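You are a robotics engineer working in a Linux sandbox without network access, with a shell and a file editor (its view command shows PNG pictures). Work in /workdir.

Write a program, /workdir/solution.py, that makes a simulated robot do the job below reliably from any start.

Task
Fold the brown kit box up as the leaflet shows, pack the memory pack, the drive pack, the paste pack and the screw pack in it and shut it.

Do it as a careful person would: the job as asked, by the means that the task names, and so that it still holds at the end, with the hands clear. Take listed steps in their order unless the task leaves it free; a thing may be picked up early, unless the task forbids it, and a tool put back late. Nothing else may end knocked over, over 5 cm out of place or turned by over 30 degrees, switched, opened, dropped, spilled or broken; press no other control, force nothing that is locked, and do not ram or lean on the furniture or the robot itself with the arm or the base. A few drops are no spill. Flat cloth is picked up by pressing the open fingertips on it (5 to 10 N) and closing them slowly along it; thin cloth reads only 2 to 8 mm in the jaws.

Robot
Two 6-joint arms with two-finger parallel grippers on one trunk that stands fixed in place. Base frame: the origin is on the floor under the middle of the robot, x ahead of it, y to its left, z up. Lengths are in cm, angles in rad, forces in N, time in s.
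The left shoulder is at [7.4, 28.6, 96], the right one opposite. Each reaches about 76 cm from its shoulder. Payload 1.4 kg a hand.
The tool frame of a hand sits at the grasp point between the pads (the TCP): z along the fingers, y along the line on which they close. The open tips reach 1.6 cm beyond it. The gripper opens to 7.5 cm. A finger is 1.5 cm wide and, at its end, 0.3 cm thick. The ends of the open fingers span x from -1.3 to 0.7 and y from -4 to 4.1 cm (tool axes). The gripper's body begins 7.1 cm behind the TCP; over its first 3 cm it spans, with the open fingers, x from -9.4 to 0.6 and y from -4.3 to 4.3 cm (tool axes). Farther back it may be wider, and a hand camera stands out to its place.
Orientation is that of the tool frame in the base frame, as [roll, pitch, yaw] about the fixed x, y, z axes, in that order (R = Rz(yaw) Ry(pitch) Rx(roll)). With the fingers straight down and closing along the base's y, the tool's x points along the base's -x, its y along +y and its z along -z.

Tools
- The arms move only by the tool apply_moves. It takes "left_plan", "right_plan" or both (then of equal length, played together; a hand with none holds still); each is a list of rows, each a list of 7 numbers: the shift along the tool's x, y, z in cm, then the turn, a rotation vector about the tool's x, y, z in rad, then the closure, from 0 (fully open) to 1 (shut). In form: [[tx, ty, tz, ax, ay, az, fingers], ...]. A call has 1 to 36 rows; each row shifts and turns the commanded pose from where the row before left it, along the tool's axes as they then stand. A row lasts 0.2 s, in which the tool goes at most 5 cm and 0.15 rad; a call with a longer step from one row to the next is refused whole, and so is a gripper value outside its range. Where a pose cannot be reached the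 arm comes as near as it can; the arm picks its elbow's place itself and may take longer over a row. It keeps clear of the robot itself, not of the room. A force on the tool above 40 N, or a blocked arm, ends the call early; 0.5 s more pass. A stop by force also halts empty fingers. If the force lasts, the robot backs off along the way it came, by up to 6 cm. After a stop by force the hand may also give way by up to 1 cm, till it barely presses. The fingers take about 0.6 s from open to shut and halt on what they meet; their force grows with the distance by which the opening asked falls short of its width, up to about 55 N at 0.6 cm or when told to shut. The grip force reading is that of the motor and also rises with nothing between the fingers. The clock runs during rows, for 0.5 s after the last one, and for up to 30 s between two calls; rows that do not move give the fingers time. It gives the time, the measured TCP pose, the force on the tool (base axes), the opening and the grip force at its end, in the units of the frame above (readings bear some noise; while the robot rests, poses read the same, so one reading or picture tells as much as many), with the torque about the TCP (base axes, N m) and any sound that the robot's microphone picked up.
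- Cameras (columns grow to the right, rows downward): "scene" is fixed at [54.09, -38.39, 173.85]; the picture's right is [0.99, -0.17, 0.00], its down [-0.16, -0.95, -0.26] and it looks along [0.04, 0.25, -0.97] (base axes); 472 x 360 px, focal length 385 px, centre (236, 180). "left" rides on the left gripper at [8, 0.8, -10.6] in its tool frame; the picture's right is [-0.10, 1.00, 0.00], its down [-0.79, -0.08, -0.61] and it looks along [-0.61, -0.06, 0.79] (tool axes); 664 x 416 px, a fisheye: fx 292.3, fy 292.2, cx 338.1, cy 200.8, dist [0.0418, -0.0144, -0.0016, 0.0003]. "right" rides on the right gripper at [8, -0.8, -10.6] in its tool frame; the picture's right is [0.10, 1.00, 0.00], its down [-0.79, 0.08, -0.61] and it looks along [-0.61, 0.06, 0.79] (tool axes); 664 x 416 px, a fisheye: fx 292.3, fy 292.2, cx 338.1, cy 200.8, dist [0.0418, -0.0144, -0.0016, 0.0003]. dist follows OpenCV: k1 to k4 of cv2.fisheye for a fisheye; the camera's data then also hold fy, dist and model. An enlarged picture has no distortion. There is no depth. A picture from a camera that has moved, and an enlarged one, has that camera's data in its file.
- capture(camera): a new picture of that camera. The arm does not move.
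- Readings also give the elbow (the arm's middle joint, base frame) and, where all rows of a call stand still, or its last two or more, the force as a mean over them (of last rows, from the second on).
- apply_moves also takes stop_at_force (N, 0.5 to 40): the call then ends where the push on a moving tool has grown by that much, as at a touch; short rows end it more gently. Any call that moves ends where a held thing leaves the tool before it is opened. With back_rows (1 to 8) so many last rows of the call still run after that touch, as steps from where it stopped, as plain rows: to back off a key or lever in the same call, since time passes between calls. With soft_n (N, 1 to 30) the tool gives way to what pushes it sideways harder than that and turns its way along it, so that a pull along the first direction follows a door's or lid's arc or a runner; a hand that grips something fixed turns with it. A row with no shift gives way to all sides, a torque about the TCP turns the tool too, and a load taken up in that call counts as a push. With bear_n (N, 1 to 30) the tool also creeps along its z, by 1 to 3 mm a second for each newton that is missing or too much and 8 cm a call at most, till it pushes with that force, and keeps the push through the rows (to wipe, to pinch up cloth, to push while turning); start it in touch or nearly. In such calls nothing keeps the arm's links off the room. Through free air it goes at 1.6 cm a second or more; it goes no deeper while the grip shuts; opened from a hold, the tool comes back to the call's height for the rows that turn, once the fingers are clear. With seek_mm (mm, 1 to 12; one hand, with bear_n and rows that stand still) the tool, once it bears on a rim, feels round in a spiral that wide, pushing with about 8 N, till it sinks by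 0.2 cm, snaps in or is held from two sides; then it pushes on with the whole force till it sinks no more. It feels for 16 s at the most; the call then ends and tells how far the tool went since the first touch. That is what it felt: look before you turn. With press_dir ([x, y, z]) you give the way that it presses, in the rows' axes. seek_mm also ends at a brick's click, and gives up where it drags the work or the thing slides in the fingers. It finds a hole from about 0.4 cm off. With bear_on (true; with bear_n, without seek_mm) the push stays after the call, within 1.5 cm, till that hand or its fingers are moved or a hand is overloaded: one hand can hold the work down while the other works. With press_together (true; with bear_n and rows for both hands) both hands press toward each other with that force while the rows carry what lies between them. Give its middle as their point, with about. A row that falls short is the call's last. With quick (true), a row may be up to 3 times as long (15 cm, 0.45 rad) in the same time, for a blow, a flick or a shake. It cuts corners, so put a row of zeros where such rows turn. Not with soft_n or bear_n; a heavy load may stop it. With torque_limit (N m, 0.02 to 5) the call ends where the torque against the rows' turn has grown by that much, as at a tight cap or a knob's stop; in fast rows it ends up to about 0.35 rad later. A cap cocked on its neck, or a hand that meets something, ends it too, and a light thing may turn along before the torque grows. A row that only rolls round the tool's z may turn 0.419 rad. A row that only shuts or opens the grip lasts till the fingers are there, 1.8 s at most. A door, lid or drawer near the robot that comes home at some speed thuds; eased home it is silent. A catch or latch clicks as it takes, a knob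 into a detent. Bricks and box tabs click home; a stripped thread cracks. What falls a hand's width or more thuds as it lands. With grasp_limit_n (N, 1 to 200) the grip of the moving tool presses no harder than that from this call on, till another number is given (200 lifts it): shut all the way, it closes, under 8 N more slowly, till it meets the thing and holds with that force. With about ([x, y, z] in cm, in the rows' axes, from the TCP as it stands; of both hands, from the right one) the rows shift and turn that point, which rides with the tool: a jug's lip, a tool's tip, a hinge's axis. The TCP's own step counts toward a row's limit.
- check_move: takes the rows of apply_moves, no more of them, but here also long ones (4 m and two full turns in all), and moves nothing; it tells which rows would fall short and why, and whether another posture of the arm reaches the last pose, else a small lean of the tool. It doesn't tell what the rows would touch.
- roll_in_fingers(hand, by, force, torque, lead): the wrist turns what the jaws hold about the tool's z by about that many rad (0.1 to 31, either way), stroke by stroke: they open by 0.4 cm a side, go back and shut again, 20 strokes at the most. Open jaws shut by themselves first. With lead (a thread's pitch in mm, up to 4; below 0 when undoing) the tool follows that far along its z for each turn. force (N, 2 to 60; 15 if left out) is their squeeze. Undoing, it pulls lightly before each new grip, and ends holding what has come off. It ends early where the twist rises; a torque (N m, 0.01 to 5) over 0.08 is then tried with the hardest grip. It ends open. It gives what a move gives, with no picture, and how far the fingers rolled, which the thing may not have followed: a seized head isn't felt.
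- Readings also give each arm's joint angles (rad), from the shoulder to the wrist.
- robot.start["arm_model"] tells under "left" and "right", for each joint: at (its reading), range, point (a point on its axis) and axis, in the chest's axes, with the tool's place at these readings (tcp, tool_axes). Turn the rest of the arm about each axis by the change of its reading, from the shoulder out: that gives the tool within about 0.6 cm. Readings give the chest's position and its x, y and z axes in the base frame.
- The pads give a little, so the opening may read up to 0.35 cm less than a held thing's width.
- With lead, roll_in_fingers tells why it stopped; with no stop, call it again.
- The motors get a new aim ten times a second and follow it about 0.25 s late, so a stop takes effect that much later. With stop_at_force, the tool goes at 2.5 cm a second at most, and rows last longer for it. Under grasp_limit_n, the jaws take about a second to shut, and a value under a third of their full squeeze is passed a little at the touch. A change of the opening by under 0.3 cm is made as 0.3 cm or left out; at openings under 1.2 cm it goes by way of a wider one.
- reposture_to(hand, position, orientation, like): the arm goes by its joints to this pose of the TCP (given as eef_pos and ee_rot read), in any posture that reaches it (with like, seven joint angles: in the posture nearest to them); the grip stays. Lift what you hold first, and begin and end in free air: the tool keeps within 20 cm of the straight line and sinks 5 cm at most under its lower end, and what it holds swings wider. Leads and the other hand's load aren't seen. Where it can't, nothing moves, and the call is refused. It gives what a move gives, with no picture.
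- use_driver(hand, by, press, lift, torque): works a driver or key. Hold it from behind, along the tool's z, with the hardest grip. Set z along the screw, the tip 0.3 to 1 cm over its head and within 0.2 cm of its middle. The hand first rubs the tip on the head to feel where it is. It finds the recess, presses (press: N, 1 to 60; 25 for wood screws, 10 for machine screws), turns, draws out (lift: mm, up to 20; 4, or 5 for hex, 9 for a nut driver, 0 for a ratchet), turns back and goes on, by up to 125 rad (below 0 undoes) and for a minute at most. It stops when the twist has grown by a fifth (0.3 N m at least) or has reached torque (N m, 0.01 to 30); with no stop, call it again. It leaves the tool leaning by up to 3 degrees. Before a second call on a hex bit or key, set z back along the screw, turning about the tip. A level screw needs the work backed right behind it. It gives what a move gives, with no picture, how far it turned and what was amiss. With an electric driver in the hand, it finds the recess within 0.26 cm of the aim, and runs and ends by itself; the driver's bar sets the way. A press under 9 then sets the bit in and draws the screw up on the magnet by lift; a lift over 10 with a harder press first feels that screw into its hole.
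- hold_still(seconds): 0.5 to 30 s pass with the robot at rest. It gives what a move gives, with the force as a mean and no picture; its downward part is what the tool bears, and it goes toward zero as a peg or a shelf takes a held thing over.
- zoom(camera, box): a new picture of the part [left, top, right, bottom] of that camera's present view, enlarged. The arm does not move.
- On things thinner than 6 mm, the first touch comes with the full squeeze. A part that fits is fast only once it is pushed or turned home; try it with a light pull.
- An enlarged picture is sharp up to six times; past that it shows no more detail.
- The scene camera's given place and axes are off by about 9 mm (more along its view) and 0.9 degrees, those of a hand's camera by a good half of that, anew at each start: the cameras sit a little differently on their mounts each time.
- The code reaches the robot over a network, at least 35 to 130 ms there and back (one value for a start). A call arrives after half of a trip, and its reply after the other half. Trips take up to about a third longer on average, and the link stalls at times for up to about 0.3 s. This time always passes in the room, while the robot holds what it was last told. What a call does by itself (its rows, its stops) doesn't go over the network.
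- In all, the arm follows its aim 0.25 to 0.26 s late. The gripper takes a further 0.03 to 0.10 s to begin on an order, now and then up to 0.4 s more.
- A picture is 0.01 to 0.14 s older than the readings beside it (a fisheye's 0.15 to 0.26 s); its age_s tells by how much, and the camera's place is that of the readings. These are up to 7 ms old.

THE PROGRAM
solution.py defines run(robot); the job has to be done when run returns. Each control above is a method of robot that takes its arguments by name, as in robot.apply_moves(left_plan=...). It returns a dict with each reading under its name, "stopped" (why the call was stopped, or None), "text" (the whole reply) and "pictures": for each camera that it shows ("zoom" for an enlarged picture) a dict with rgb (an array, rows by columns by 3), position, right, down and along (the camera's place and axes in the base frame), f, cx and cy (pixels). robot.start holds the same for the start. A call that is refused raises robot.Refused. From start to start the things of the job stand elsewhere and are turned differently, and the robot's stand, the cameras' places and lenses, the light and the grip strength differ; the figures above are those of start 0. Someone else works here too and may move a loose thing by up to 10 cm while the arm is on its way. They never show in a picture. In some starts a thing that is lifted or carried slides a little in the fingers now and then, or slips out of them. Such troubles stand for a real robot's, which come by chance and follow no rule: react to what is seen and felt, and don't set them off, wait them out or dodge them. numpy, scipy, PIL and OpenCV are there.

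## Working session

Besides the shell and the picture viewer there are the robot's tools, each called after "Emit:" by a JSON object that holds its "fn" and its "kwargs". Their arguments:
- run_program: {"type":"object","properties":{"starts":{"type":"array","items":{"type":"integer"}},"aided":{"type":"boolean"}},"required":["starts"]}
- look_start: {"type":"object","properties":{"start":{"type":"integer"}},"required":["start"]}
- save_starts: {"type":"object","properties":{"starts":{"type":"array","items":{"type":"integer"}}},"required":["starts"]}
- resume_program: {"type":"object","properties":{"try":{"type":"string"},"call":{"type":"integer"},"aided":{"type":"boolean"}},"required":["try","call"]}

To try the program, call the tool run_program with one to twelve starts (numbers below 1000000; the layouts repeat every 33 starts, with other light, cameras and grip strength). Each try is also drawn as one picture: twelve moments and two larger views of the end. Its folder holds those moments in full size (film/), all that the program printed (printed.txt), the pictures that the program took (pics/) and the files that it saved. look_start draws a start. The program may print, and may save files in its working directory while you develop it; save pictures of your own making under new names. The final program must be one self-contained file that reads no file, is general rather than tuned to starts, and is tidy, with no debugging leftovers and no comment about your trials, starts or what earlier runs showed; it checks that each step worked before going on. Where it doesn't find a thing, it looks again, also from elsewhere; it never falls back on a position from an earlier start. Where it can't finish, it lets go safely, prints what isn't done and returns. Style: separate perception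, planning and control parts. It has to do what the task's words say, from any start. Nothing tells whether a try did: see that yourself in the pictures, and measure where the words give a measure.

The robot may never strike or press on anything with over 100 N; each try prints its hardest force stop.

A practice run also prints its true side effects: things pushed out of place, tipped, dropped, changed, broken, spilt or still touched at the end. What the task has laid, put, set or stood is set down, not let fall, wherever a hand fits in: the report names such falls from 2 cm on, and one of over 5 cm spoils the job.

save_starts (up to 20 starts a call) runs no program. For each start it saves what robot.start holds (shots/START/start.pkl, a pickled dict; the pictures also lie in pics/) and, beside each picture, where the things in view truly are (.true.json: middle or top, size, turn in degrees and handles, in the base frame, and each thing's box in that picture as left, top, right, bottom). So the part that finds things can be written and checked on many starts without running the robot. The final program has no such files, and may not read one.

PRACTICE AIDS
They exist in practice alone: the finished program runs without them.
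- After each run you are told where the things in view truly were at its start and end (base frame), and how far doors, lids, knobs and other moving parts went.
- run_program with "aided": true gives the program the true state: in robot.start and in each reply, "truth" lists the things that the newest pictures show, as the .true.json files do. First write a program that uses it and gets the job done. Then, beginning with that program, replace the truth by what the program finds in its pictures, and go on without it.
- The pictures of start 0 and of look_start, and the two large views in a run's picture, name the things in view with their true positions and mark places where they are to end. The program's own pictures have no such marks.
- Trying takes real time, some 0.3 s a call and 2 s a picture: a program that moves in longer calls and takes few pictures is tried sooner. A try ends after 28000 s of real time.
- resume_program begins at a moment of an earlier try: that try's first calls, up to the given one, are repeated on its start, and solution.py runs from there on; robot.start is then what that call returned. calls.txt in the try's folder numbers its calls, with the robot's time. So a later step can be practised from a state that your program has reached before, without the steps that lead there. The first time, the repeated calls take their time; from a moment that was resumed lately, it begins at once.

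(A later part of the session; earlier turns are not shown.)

```bash
cd /workdir; ls; wc -l src/*.py x/*.py
```

```text
b.sh
dev
lg.sh
m.sh
maps.py
maps2.py
mk.sh
pics
runs
sheet.py
shots
solution.py
src
start0
tmp
x
   118 src/10_geometry.py
   267 src/20_models.py
   424 src/30_perception.py
   215 src/40_planning.py
    64 src/42_viewing.py
   476 src/45_strokes.py
   135 src/47_moving.py
   124 src/48_packing.py
    76 src/49_tasks.py
   211 src/50_control.py
   139 src/55_skills.py
   156 src/57_looking.py
   155 src/60_job.py
    30 x/col.py
    39 x/draw.py
    21 x/f1.py
     6 x/f2.py
    18 x/f3.py
    25 x/feas.py
     4 x/g1.py
    26 x/g2.py
    12 x/g3.py
    15 x/grid.py
    46 x/mock.py
    13 x/p1.py
    28 x/p2.py
    15 x/p3.py
    19 x/p4.py
   121 x/spy.py
     5 x/t1.py
    14 x/tr.py
    15 x/why.py
  3032 total
```

```bash
cd /workdir; cat src/48_packing.py; cat src/60_job.py
```

```text
# ======================================================================== planning: the packs

# Where each pack's middle goes in the box and how it is turned, in the order of packing. They keep clear of wings and flap.
LAYOUT = {"screw": (2.85, -2.1, 90), "paste": (6.4, 0.2, 90), "drive": (-1.3, 3.2, 0), "memory": (-3.55, -1.6, 0)}
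GRIP_DEPTH, PICK_HEIGHT, CARRY_HEIGHT = 1.05, 3.5, 6.5
Carry = namedtuple("Carry", "cost side grip target")
Carry.__doc__ = "A hand, its stop in the pack's frame, and the pack's berth in the box's frame."


def berth(name):
    u, v, yaw = LAYOUT[name]
    return pose([u, v, CARD + PACKS[name][2] / 2], rz(rad(yaw)))


def pack_grips(name):
    """Costs and stops of grips across a pack, in its own frame."""
    length, width, height = PACKS[name]
    along, face, tilt, lean = np.array(list(itertools.product(
        np.linspace(-1, 1, 7) * (length / 2 - 1.0), (0, np.pi), rad(np.arange(-48, 49, 8)), rad([0, -5, 5])))).T
    R = rx(lean) @ ry(tilt) @ rz(face) @ rx(np.pi)
    tips = section(along + 0.5 * np.sin(-tilt), height / 2 - GRIP_DEPTH)
    return 0.25 * np.abs(along) + (tilt / 0.6) ** 2 + 5 * np.abs(lean), touch(R, [0, 0, TIP], tips, width + 0.5)


def grip_costs(arm, grips, poses, lift):
    """What it costs the arm to come down with each grip on a pack at each pose; infinite where it cannot."""
    found = np.nonzero(reachable(arm.side, poses[:, None] @ grips.pose))
    ways = placed(poses[found[0]], picked(grips, found[1]))
    least = np.minimum(slack(arm, ways), slack(arm, shifted(ways, lift * UP)))
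    cost = np.full((len(poses), len(grips.width)), np.inf)
    cost[found] = np.where(least > 0.05, 4 * np.maximum(0, 0.25 - least), np.inf)
    return cost


class Packing:
    """The grips with which one pack can be laid in its berth, beside the packs that go in before it."""

    def __init__(self, rig, room, name):
        self.rig, self.room, self.name = rig, room, name
        cost, grips = pack_grips(name)
        self.berths = berth(name) @ pose(R=rz(np.array([0, np.pi])))
        others = {**{other: berth(other) for other in itertools.takewhile(name.__ne__, LAYOUT)}, **room.packed}
        around = np.vstack([standing(room.angles)] + [apply(T, block_points(PACKS[other], 0.6))
                                                      for other, T in others.items() if other != name])
        left = np.array([card_margin(placed(T, grips), around) for T in self.berths])
        cost = cost + np.where(left > -0.15, 3 * np.maximum(0, 0.25 - left), np.inf)
        able = np.isfinite(cost).any(0)
        self.cost, self.grips = cost[:, able], picked(grips, able)

    def costs(self, side, sources, box):
        """Costs by the pack's pose, the way round that it is laid, and the grip."""
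        arm = self.rig[side]
        drops = self.cost + grip_costs(arm, self.grips, box @ self.berths, CARRY_HEIGHT)
        able, picks = np.isfinite(drops).any(0), np.full((len(sources), len(self.grips.width)), np.inf)
        picks[:, able] = grip_costs(arm, picked(self.grips, able), sources, PICK_HEIGHT)
        return picks[:, None] + drops

    def rough_costs(self, sources):
        return np.min([self.costs(side, sources, self.room.box).min((1, 2), initial=np.inf) for side in SIDES], 0)

    def plan(self, box):
        """The best carry into the box at this pose that touches nothing on the way down; it may cost infinitely much."""
        room, source = self.room, self.room.packs[self.name]
        costs = np.array([self.costs(side, source[None], box)[0] for side in SIDES])
        card = apply(box, standing(room.angles))
        for index in thinned(np.argsort(costs, None)[:np.isfinite(costs).sum()], 80):
            hand, way_round, i = np.unravel_index(index, costs.shape)
            arm, grip, target = self.rig[SIDES[hand]], picked(self.grips, i), self.berths[way_round]
            q = arm.joints_for(np.array([source, box @ target]) @ grip.pose)
            if room.margin(arm, q, grip.width + 1).min() > 0 and card_margin(placed(source, grip), card) > 0:
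                return Carry(costs[hand, way_round, i], arm.side, grip, target)
        return Carry(np.inf, None, None, None)


def tray_grips(room):
    """Costs and stops of grips on the tray's rim that keep clear of the packs, in the tray's frame."""
    costs, grips = [], []
    for wall, yaw in enumerate(rad([0, 90, 180, 270])):
        cost, stop = astride(pose(R=rz(yaw)), (0, -4.5, 4.5) if wall % 2 else (0, -7, 7, -12, 12), np.arange(-45, 46, 9))
        costs.append(0.3 * cost)
        grips.append(stop(TRAY[wall % 2] / 2 - 0.15, TRAY_FLOOR, width=2.2, finger=0))
    grips = Way(*(np.concatenate(part) for part in zip(*grips)))
    around = [apply(inv(room.tray) @ T, block_points(PACKS[name], 0.6)) for name, T in room.packs.items()]
    clear = card_margin(grips, np.vstack([TRAY_RIM] + around)) > 0.25
    return np.concatenate(costs)[clear], picked(grips, clear)


def tray_plan(rig, room, target):
    """The jaws take the tray's rim and slide it to the target. Gives named lists of stops for a hand, or None."""
    trays, (cost, grips), card = course(room.tray, target), tray_grips(room), room.card()[::2]
    ways = stacked([placed(T, grips) for T in trays])
    options = [(total, side, i) for side in SIDES for i, total in zip(*usable(room, rig[side], ways, cost, 0 * cost, 30))]
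    for _, side, i in sorted(options):
        path = [picked(ways, (i, k)) for k in range(len(trays))]
        ends = stacked([shifted(path[k], PICK_HEIGHT * UP) for k in (0, -1)])
        if card_margin(picked(ways, i), card).min() > 1.5 and slack(rig[side], ends).min() > 0.03:
            return {side: {"near": [picked(ends, 0), shifted(path[0], 1.2 * UP)], "touch": [path[0]._replace(force=-2.5 * UP)],
                           "grip": [path[0]._replace(width=0.0)], "drag": [way._replace(width=0.0) for way in path],
                           "open": path[-1:], "away": [picked(ends, 1)]}}
    return None


def tray_footing(room, trays):
    """How far the tray at each pose keeps from the box, from other things and from the table's edge."""
    rim = apply(trays, TRAY_RIM[TRAY_RIM[:, 2] > 1][::2])
    card = apply(room.box, card_points(room.angles))
    return np.min([on_grid(room.free, rim), on_grid(room.inland, rim) + 1,
                   cKDTree(card[card[:, 2] < TABLE + 5, :2]).query(rim[..., :2])[0] - 0.5], 0).min(-1)


def tray_places(rig, room):
    """Poses to which the tray can slide, those first from which its packs go into the box most easily."""
    steps = np.array(list(itertools.product(np.arange(-27, 7, 3), np.arange(-21, 22, 3), rad(np.arange(-60, 61, 15)))))
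    trays = pose(room.tray[:3, 3] + steps * [1, 1, 0], room.tray[:3, :3] @ rz(steps[:, 2]))
    trays = trays[tray_footing(room, trays) > 1.5]
    cost = 0.1 * remoteness(trays, room.tray)
    for rank, name in enumerate(name for name in LAYOUT if name in room.on_tray()):
        sources = trays @ inv(room.tray) @ room.packs[name]
        cost += np.minimum(Packing(rig, room, name).rough_costs(sources), 6 if rank else np.inf)
        trays, cost = (part[np.argsort(cost)[:min(300, np.isfinite(cost).sum())]] for part in (trays, cost))
    least = min(0.5, tray_footing(room, room.tray) - 0.3)
    return [T for T in trays[thinned(np.arange(len(trays)), 60)] if tray_footing(room, course(room.tray, T, 2)).min() > least]


# ======================================================================== the job

EASY_CARRY = 4.0


class Job:
    def __init__(self, robot):
        self.rig, self.room = Rig(robot), Room()
        self.eyes = Eyes(self.rig, self.room)
        self.tries, self.tray_home = Counter(), None

    @property
    def sighting(self):
        return Sighting(self.room.box, self.room.angles)

    def box_in_place(self, side):
        return self.eyes.box_in_place(self.eyes.capture(side))

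    def count(self, title, most=6):
        self.tries[title] += 1
        if self.tries[title] > most:
            raise Stuck("could not " + title)

    def move_box(self, target):
        """Takes the box toward the target. Tells whether there was a way."""
        before, found = self.sighting, move_plan(self.rig, self.room, target)
        if found:
            trace_move(target, *found)
            moved = act(self.rig, self.room, found[1], self.box_in_place)
            self.eyes.follow_box(*[before._replace(box=found[0])] * moved, before)
        return bool(found)

    def prepare(self, tasks):
        """Picks the task that suits the box's pose best, moves the box if a better pose is at hand, and plans the task."""
        rig, room = self.rig, self.room
        rates = [rating(rig, task.step(room)) for task in tasks]
        cost, task, rate = min(((rate(room.box), task, rate) for task, rate in zip(tasks, rates)), key=lambda option: option[0])
        if cost > task.good:
            least, target = find_station(rig, room, rate, task.station, task.good)
            for count in range(7):
                if cost < least + 0.4 + 0.15 * count or target is None or not self.move_box(target):
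                    break
                cost = rating(rig, task.step(room))(room.box)
        return task, task.step(room).plan(rig, room.box)

    def attempt(self, tasks):
        task, plan = self.prepare(tasks)
        self.count(task.title)
        trace_task(task, plan)
        before = self.sighting
        done = bool(plan) and carry_out(self.rig, self.room, plan, task.dwell, self.box_in_place)
        self.eyes.follow_box(*[before._replace(angles={**before.angles, **task.result})] * done, before)

    def fold(self):
        while self.room.angles["front"] < 75:
            self.rig.heard = ""
            self.attempt(wall_tasks(self.room.angles))
        self.room.angles.update(TUCKED)
        while self.rig.heard.count("click") < 2 and self.tries[SEAT_TASK.title] < 2:
            self.attempt([SEAT_TASK])
        while cover_tasks(self.room.angles):
            self.attempt(cover_tasks(self.room.angles))

    def slide_tray(self, targets):
        """Slides the tray to the first of these poses that a hand can take it to. Tells whether there was one."""
        rig, room, eyes = self.rig, self.room, self.eyes
        room.take_stock(skip=["tray", *room.on_tray()])
        target, hands = next(((T, hands) for T in targets() for hands in [tray_plan(rig, room, T)] if hands), (None, None))
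        room.take_stock()
        if hands:
            trace_tray(target, hands)
            if self.tray_home is None:
                self.tray_home = room.tray
            moved = act(rig, room, hands, lambda side: eyes.tray_in_place(eyes.capture(side)))
            eyes.follow_tray(target if moved else room.tray)
        return bool(hands)

    def plan_carry(self, name):
        """Plans a pack's way into the box; the tray or else the box is brought nearer if it has none."""
        rig, room = self.rig, self.room

        def plan(box):
            room.take_stock(skip=[name])
            carry = Packing(rig, room, name).plan(box)
            room.take_stock()
            return carry

        if plan(room.box).cost > EASY_CARRY and name in room.on_tray() and self.tries["slide the tray"] < 4:
            self.tries["slide the tray"] += 1
            self.slide_tray(lambda: tray_places(rig, room))
        if plan(room.box).side is None:
            target = find_station(rig, room, lambda box: plan(box).cost, room.box, EASY_CARRY)[1]
            for _ in range(3):
                if target is not None and plan(room.box).side is None:
                    self.move_box(target)
        return plan(room.box)

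    def stow(self, name):
        """One try at laying a pack in the box; ends with a look at where the pack is."""
        rig, room, eyes = self.rig, self.room, self.eyes
        _, side, grip, target = carry = self.plan_carry(name)
        trace_carry(name, carry)
        if side is None:
            return eyes.follow_tray(room.tray)
        rig.park(room, OTHER[side])
        bring(rig, room, {side: shifted(placed(room.packs[name], grip._replace(width=OPEN)), PICK_HEIGHT * UP)})
        source = find_pack(eyes.capture(side), name, room.packs[name], 2)
        trace_pack("near", name, source)
        if source is None and not self.tries["pack the " + name] % 2:
            source = room.packs[name]
        if source is None or gap(source, room.packs[name])[1] > 0.25:
            return eyes.follow_tray(room.tray)
        room.take_stock(skip=[name])
        arm, guess = rig[side], source
        if pick_up(rig, side, name, source, grip):
            for _ in range(2):
                guess = room.box @ target
                arrived = rig.travel(room, side, shifted(placed(guess, grip._replace(width=0.0)), CARRY_HEIGHT * UP))
                views = eyes.capture(side)
                if not (arrived and holds(arm, name)) or eyes.box_in_place(views):
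                    break
                eyes.follow_box(self.sighting)
            held = find_pack(views, name, arm.pose @ inv(grip.pose), 3)
            trace_pack("held", name, held, arm.pose @ inv(grip.pose))
            if holds(arm, name) and not arrived:
                guess = source
                rig.travel(room, side, shifted(placed(source, grip._replace(width=0.0)), PICK_HEIGHT * UP))
            if holds(arm, name):
                set_down(rig, side, guess, grip)
        if arm.goal.width == 0:
            let_go(rig, side, grip.width + 1, 2)
        rig.grip(side, OPEN)
        eyes.follow_pack(name, guess, eyes.capture(side))
        trace_pack("laid", name, room.box @ room.packed[name] if name in room.packed else room.packs[name], guess)
        room.take_stock()

    def pack(self):
        room = self.room
        self.eyes.follow_tray(room.tray)
        while room.packs:
            name = next(name for name in LAYOUT if name in room.packs)
            self.count("pack the " + name)
            self.stow(name)

    def return_tray(self):
        room, home = self.room, self.tray_home
        while home is not None and (np.array(gap(room.tray, home)) > [2, rad(10)]).any():
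            self.count("put the tray back")
            self.slide_tray(lambda: [blend(room.tray, home, share) for share in (1, 0.9, 0.7, 0.5)])

    def shut(self):
        while self.room.angles["back"] + self.room.angles["lid"] < 170:
            self.attempt([SHUT_TASK])
```

```bash
cd /workdir; cat src/10_geometry.py src/20_models.py
```

```text
"""Folds the brown kit box, packs the four packs in it and shuts it.

Parts: geometry, models (arm, hand, box), perception, planning, control, the job.
Lengths are in cm, forces in N; the card's fold angles are in degrees, other angles in rad unless said.
"""
import copy
import itertools
import re
from collections import Counter, namedtuple
from contextlib import suppress

import cv2
import numpy as np
from scipy import ndimage
from scipy.optimize import least_squares
from scipy.spatial import cKDTree
from scipy.spatial.transform import Rotation

# ======================================================================== geometry

rad = np.radians
UP = np.array([0, 0, 1.0])


def norm(v):
    return np.linalg.norm(v, axis=-1)


def unit(v):
    v = np.asarray(v, float)
    return v / np.maximum(norm(v), 1e-9)[..., None]


def wrap(a):
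    return (a + np.pi) % (2 * np.pi) - np.pi


def turn(vec):
    return Rotation.from_rotvec(np.array(vec, float)).as_matrix()


def turn_vec(R):
    return Rotation.from_matrix(np.array(R)).as_rotvec()


def about(axis, angle):
    i, j = (axis + 1) % 3, (axis + 2) % 3
    R = np.zeros(np.shape(angle) + (3, 3))
    R[..., axis, axis] = 1
    R[..., i, i] = R[..., j, j] = np.cos(angle)
    R[..., j, i] = np.sin(angle)
    R[..., i, j] = -R[..., j, i]
    return R


def rx(angle):
    return about(0, angle)


def ry(angle):
    return about(1, angle)


def rz(angle):
    return about(2, angle)


def pose(p=(0, 0, 0), R=np.eye(3)):
    T = np.zeros(np.broadcast_shapes(np.shape(p)[:-1], np.shape(R)[:-2]) + (4, 4))
    T[..., :3, :3], T[..., :3, 3], T[..., 3, 3] = R, p, 1
    return T


def rotate(R, v):
    """Turns one vector by each rotation."""
    return (R[..., :3, :3] @ np.asarray(v, float)[..., None])[..., 0]


def spot(T, v):
    """Places one point by each pose."""
    return rotate(T, v) + T[..., :3, 3]


def apply(T, points):
    """Places a whole set of points by each pose."""
    return np.asarray(points, float) @ np.swapaxes(T[..., :3, :3], -1, -2) + T[..., None, :3, 3]


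def inv(T):
    R = np.swapaxes(T[..., :3, :3], -1, -2)
    return pose(-rotate(R, T[..., :3, 3]), R)


def blend(A, B, s):
    return pose(A[:3, 3] + s * (B[:3, 3] - A[:3, 3]), A[:3, :3] @ turn(s * turn_vec(A[:3, :3].T @ B[:3, :3])))


def gap(A, B):
    """Distance and angle between poses."""
    cos = ((A[..., :3, :3] * B[..., :3, :3]).sum((-1, -2)) - 1) / 2
    return norm(A[..., :3, 3] - B[..., :3, 3]), np.arccos(np.clip(cos, -1, 1))


def heading(T):
    return np.arctan2(T[..., 1, 0], T[..., 0, 0])


def inside(polygon, points):
    a, b = polygon, np.roll(polygon, -1, 0)
    x, y = points[..., 0, None], points[..., 1, None]
    rise = np.where(a[:, 1] == b[:, 1], 1, b[:, 1] - a[:, 1])
    crossed = ((a[:, 1] > y) != (b[:, 1] > y)) & (x < (b[:, 0] - a[:, 0]) * (y - a[:, 1]) / rise + a[:, 0])
    return crossed.sum(-1) % 2 == 1


def block_distance(outside):
    """Distance to a block from how far a point lies outside it along each axis; below zero inside."""
    return norm(np.maximum(outside, 0)) + np.minimum(outside.max(-1), 0)


# ======================================================================== models: the arm

SIDES = ("left", "right")
OTHER = {"left": "right", "right": "left"}
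MIRROR = {"left": -1, "right": 1}
UPPER, FORE, FORE_BEND = 26.4, np.hypot(24.5, 6.0), np.arctan2(6.0, 24.5)
WRIST, HAND, HAND_SIDE, SHOULDER_OUT = 7.4, 16.63, 4.4, 2.0
TOOL_AXES = np.array([[0, 0, 1.0], [0, 1, 0], [-1, 0, 0]])
Q_LOW = np.array([-2.583, -1.536, 0.035, -1.536, 0.035, -2.059])
Q_HIGH = np.array([3.019, 2.059, 3.054, 1.536, 3.107, 2.059])
STIFFNESS = np.array([80, 80, 80, 10, 10, 10.0])
FRICTION = np.array([0.0048, 0.015, 0.008, 0.007, 0.007, 0.0078])
SAG = np.array([0, 0.001, 0.0015, 0.0045, 0.002, 0])
PLAY = np.array([0.003, 0.001, 0, 0, 0.001, 0])
CARRIED = np.triu(np.ones((6, 6)))[:, 1:] * [1.4, 1.0, 0.47, 0.4, 0.7]
BODY_FRONT = 17.0


def arm_base(side):
    return np.array([6.0, -30.0 * MIRROR[side], 96.0])


def arm_chain(side, q):
    """Joint points, joint axes and tool pose at the joint angles q."""
    m = MIRROR[side]
    R1 = rz(m * q[..., 0])
    R3 = R1 @ ry(q[..., 1] + q[..., 2] - np.pi / 2)
    R4 = R3 @ ry(q[..., 3])
    R6 = R4 @ rz(-m * (q[..., 4] - np.pi / 2)) @ rx(m * q[..., 5])
    shoulder = arm_base(side) + R1[..., 0] * SHOULDER_OUT
    elbow = shoulder + (R1 @ ry(q[..., 1]))[..., 2] * UPPER
    pitch = elbow + R3 @ [24.5, 0, 6.0]
    wrist = pitch + R4[..., 0] * WRIST
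    tool = pose(wrist + R6 @ [HAND, 0, -HAND_SIDE], R6 @ TOOL_AXES)
    points = np.stack([0 * shoulder + arm_base(side), shoulder, elbow, pitch, wrist, wrist], -2)
    axes = np.stack([m * R1[..., 2], R1[..., 1], R1[..., 1], R1[..., 1], -m * R4[..., 2], m * R6[..., 0]], -2)
    return points, axes, tool


def forward(side, q):
    return arm_chain(side, q)[2]


def inverse(side, T):
    """Joint angles for tool poses, and how much farther the arm could stretch."""
    m = MIRROR[side]
    X, Y, Z = T[..., :3, 0], T[..., :3, 1], T[..., :3, 2]
    w = T[..., :3, 3] - HAND * Z - HAND_SIDE * X - arm_base(side)
    yaw = np.arctan2(w[..., 1], w[..., 0])
    c, s = np.cos(yaw), np.sin(yaw)
    pitch = wrap(np.arctan2(-Z[..., 2], c * Z[..., 0] + s * Z[..., 1]) - 1.2) + 1.2
    x, y, z = (c * v[..., 1] - s * v[..., 0] for v in (X, Y, Z))
    r = np.hypot(w[..., 0], w[..., 1]) - SHOULDER_OUT - WRIST * np.cos(pitch)
    h = w[..., 2] + WRIST * np.sin(pitch)
    d = np.hypot(r, h)
    bend = np.arccos(np.clip((d * d - UPPER ** 2 - FORE ** 2) / (2 * UPPER * FORE), -1, 1))
    q2 = np.arctan2(r, h) - np.arctan2(FORE * np.sin(bend), UPPER + FORE * np.cos(bend))
    q3 = bend + FORE_BEND
    q5 = np.pi / 2 - m * np.arcsin(np.clip(z, -1, 1))
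    return np.stack([m * yaw, q2, q3, pitch + np.pi / 2 - q2 - q3, q5, m * np.arctan2(x, y)], -1), UPPER + FORE - d


def weight_torques(side, q):
    points, axes, T = arm_chain(side, q)
    wrist, along = points[..., 4:5, :], T[..., None, :3, 2]
    centres = np.concatenate([(points[..., 1:4, :] + points[..., 2:5, :]) / 2, wrist + 2 * along, wrist + 8 * along], -2)
    lever = CARRIED @ centres - CARRIED.sum(1)[:, None] * points
    return 0.0981 * (axes[..., 1] * lever[..., 0] - axes[..., 0] * lever[..., 1])


def levers(side, q, at):
    """Joint torque, in N m, for each newton exerted at a point of the tool."""
    points, axes, T = arm_chain(side, q)
    return np.cross(axes, spot(T, at)[..., None, :] - points) / 100


def lead(side, q, way):
    """How far the soft joints must be told to go beyond q to exert the way's force."""
    return (levers(side, q, way.at) * way.force[..., None, :]).sum(-1) / STIFFNESS


class ArmModel:
    """An arm with its errors: six joint zeros, the base's shift, and the camera's shift and turn on its mount."""

    def __init__(self, side):
        self.side = side
        self.errors = np.zeros(15)

    def solve(self, T):
        q, stretch = inverse(self.side, pose(-self.errors[6:9]) @ T)
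        return q - self.errors[:6] - SAG * weight_torques(self.side, q), stretch

    def joints_for(self, T):
        return self.solve(T)[0]

    def pose_at(self, q, errors=None):
        errors = self.errors if errors is None else errors
        return pose(errors[6:9]) @ forward(self.side, q + errors[:6] + SAG * weight_torques(self.side, q))


# ======================================================================== models: the hand

OPEN, TIP = 7.5, 1.6
HAND_BLOCKS = np.array([[[-9.4, -4.4, -8.3], [0.6, 4.4, -5.9]],
                        [[-7.3, -2.9, -19.5], [-1.5, 2.9, -8.3]],
                        [[-9.7, -2.0, -10.5], [-7.0, 2.0, -8.3]],
                        [[-1.5, -0.8, -13.2], [7.5, 0.8, -11.8]],
                        [[7.3, -2.0, -13.0], [9.7, 2.0, -10.4]]])
BLADE_Z = [-5.9, -5.2, -3.7, -1.7, 0.3, TIP]
BLADE_BACK = [-9.2, -9.2, -5.7, -3.5, -1.6, -0.4]
BLADE_THICK = [2.3, 2.3, 1.6, 1.0, 0.6, 0.25]
# Rows of x, y, z and the finger (-1, 0 or 1) that the point rides on; for the balls also a radius.
HAND_CORNERS = np.array(
    [[b[i, 0], b[j, 1], b[k, 2], 0] for b in HAND_BLOCKS for i in (0, 1) for j in (0, 1) for k in (0, 1)]
    + [[x, f * thick, z, f] for z, back, thick in zip(BLADE_Z[:-1], BLADE_BACK, BLADE_THICK)
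       for x in (back, 0.55) for f in (-1, 1)])
HAND_BALLS = np.array(
    [[x, f * y, z, f, r] for f in (-1, 1) for x, y, z, r in (
        (-0.1, 0.2, 1.0, 0.7), (-0.9, 0.4, -0.6, 1.4), (-1.8, 0.6, -2.8, 2.3),
        (-1.1, 1.1, -5.2, 2.0), (-4.5, 1.1, -4.8, 2.1), (-7.8, 1.1, -5.6, 1.9))]
    + [[x, y, -7.1, 0, 2.2] for x in (-7.9, -4.4, -0.9) for y in (-2.9, 0, 2.9)]
    + [[-4.4, 0, z, 0, 3.3] for z in (-10.5, -13.5)] + [[x, 0, -12.5, 0, 1.5] for x in (0.5, 3, 5.5)]
    + [[-8.3, 0, -9.4, 0, 2.4], [8.5, 0, -11.7, 0, 2.6]])
LINK_SHARES = np.array([np.eye(6)[a] * (1 - s) + np.eye(6)[a - 1] * s
                        for a, count in ((4, 3), (3, 7), (2, 4)) for s in np.arange(count) / count])
BALL_RADII = np.r_[HAND_BALLS[:, 4], [4.4] * 3, [4.8] * 7, [5.2] * 4]
# The robot's own guard keeps the arms farther apart than their true sizes ask.
GUARD_RADII = BALL_RADII + np.r_[[0.4] * 12, 2.6, 0.5, 2.6, 1, 0, 1, [0.4] * 10, [2] * 14]
KEY_BALLS = [2, 8, 12, 14, 18, 20, 21, 24, 27, 28, 30, 32, 34]


def on_hand(rows, width):
    """Tool-frame places of the hand's points at this opening."""
    return rows[:, :3] + np.asarray(width, float)[..., None, None] * rows[:, 3:4] * [0, 0.5, 0]


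def hand_clearance(tool, width, points, blades=True):
    """Rough distance from each point to the hand at each pose; below zero inside it."""
    p = apply(inv(tool), points)
    best = np.min([block_distance(np.maximum(low - p, p - high)) for low, high in HAND_BLOCKS], 0)
    if blades:
        x, y, z = p[..., 0], np.abs(p[..., 1]) - np.asarray(width)[..., None] / 2, p[..., 2]
        outside = np.stack([np.maximum(x - 0.5, 0.72 * (np.interp(z, BLADE_Z, BLADE_BACK) - x)),
                            np.maximum(-y, y - np.interp(z, BLADE_Z, BLADE_THICK)),
                            np.maximum(z - TIP, BLADE_Z[0] - z)], -1)
        best = np.minimum(best, block_distance(outside))
    return best


# ======================================================================== models: the box

TABLE, CARD = 74.0, 0.28
Panel = namedtuple("Panel", "parent hinge out outline")
Panel.__doc__ = "A panel of the flat blank: a point of its crease, the way out from the crease, and its outline."


def make_panels():
    """The blank in the box frame: u to the right, v toward the lid, the origin under the floor's middle."""
    def both(half):
        return np.array(half + [(-u, v) for u, v in half[::-1]])

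    panels = {
        "floor": Panel(None, None, None, both([(9.15, -6.16), (9.15, 6.16)])),
        "front": Panel("floor", (0, -6.16), (0, -1), both([(9.3, -11.1), (9.3, -6.7), (9.15, -6.16)])),
        "top": Panel("front", (0, -10.96), (0, -1), both([(8.87, -11.64), (8.87, -10.96)])),
        "inner": Panel("top", (0, -11.64), (0, -1), both(
            [(3.2, -16.31), (3.45, -16.6), (6.6, -16.6), (6.85, -16.31), (8.57, -16.31), (8.85, -11.64)])),
        "back": Panel("floor", (0, 6.16), (0, 1), both([(9.15, 6.16), (9.15, 10.95)])),
        "lid": Panel("back", (0, 10.95), (0, 1), both([(8.76, 10.95), (8.76, 22.24)])),
        "flap": Panel("lid", (0, 22.24), (0, 1), both([(8.18, 22.24), (7.0, 26.14)]))}
    for s, end in ((-1, "L"), (1, "R")):
        def this(outline):
            return np.array(outline)[::s] * [s, 1]

        panels["side" + end] = Panel("floor", (s * 9.15, 0), (s, 0), this(
            [(9.15, -5.85), (13.93, -5.85), (13.93, 5.85), (9.15, 5.85)]))
        panels["ear" + end] = Panel("side" + end, (s * 11.6, -5.82), (0, -1), this(
            [(9.42, -11.88), (12.7, -11.88), (13.72, -9.85), (13.72, -5.82), (9.42, -5.82)]))
        panels["heel" + end] = Panel("side" + end, (s * 11.6, 5.82), (0, 1), this(
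            [(9.42, 5.82), (13.7, 5.82), (13.7, 9.32), (12.7, 11.28), (9.42, 11.28)]))
        panels["wing" + end] = Panel("lid", (s * 8.76, 17.9), (s, 0), this(
            [(8.76, 11.5), (9.4, 11.65), (10.15, 12.13), (11.0, 13.0), (11.85, 14.3), (12.65, 15.9),
             (12.65, 19.95), (8.76, 21.54)]))
    return panels


PANELS = make_panels()
NAMES = list(PANELS)
HINGES = NAMES[1:]
WALLS, EARS, WINGS = ("sideL", "sideR"), ("earL", "earR", "heelL", "heelR"), ("wingL", "wingR")
FLAT = dict.fromkeys(HINGES, 0.0)
TUCKED = {"front": 90, "top": 80, "inner": 98, "sideL": 90, "sideR": 90, "earL": 90, "earR": 90}
SHUT = {"back": 90, "lid": 90, "flap": 90, "wingL": 90, "wingR": 90, "heelL": 90, "heelR": 90}


def crease(name):
    """The crease's frame on the flat blank: x out along the panel, y along the crease, z up."""
    panel = PANELS[name]
    return pose([*panel.hinge, 0], rz(np.arctan2(panel.out[1], panel.out[0])))


CREASES = {name: (crease(name), inv(crease(name))) for name in HINGES}


def frames(angles):
    """For each panel, the pose that takes its points of the flat blank (z = 0 mid-card) to the box frame.

    With "tipped" among the angles, the lid lies flat on the table in place of the floor.
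    """
    F = {"floor": pose([0, 0, CARD / 2])}
    for name in HINGES:
        to, back = CREASES[name]
        F[name] = F[PANELS[name].parent] @ to @ pose(R=ry(-rad(angles.get(name, 0)))) @ back
    level = F["floor"] @ inv(F["lid"]) if "tipped" in angles else np.eye(4)
    return {name: level @ T for name, T in F.items()}


def family(name):
    return [name] + [member for child in HINGES if PANELS[child].parent == name for member in family(child)]


def panel_points(name):
    outline = PANELS[name].outline
    rim = [np.linspace(a, b, int(np.ceil(norm(b - a) / 0.7)), endpoint=False)
           for a, b in zip(outline, np.roll(outline, -1, 0))]
    low, high = outline.min(0), outline.max(0)
    grid = np.mgrid[low[0] + 0.7:high[0]:1.4, low[1] + 0.6:high[1]:1.4].reshape(2, -1).T
    flat = np.vstack(rim + [grid[inside(outline, grid)]])
    return np.c_[flat, np.zeros(len(flat))]


PANEL_POINTS = {name: panel_points(name) for name in NAMES}


def card_points(angles, names=NAMES):
    F = frames(angles)
    return np.vstack([np.zeros((0, 3))] + [apply(F[name], PANEL_POINTS[name]) for name in names])


def standing(angles, skip=()):
    """Points of the card that stand above the table, in the box frame."""
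    points = card_points(angles, [name for name in NAMES if name not in skip])
    return points[points[:, 2] > 0.55]


# ======================================================================== models: the packs

PACKS = {"screw": np.array([5.0, 3.4, 1.8]), "paste": np.array([8.0, 2.8, 1.8]),
         "memory": np.array([8.5, 4.2, 1.7]), "drive": np.array([9.8, 4.0, 1.7])}
TRAY, TRAY_FLOOR = np.array([14.0, 29.0, 1.2]), 0.4


def block_points(size, step=1.0):
    """Points on the top and the sides of a block about its middle."""
    axes = [np.linspace(-side / 2, side / 2, int(side / step) + 2) for side in size]
    points = np.stack(np.meshgrid(*axes), -1).reshape(-1, 3)
    return points[(np.abs(points[:, :2]) == size[:2] / 2).any(1) | (points[:, 2] == size[2] / 2)]


def tray_rim():
    points = block_points(TRAY, 1.2)
    return points[(np.abs(points[:, :2]) == TRAY[:2] / 2).any(1)] + TRAY[2] / 2 * UP


TRAY_RIM = tray_rim()
```

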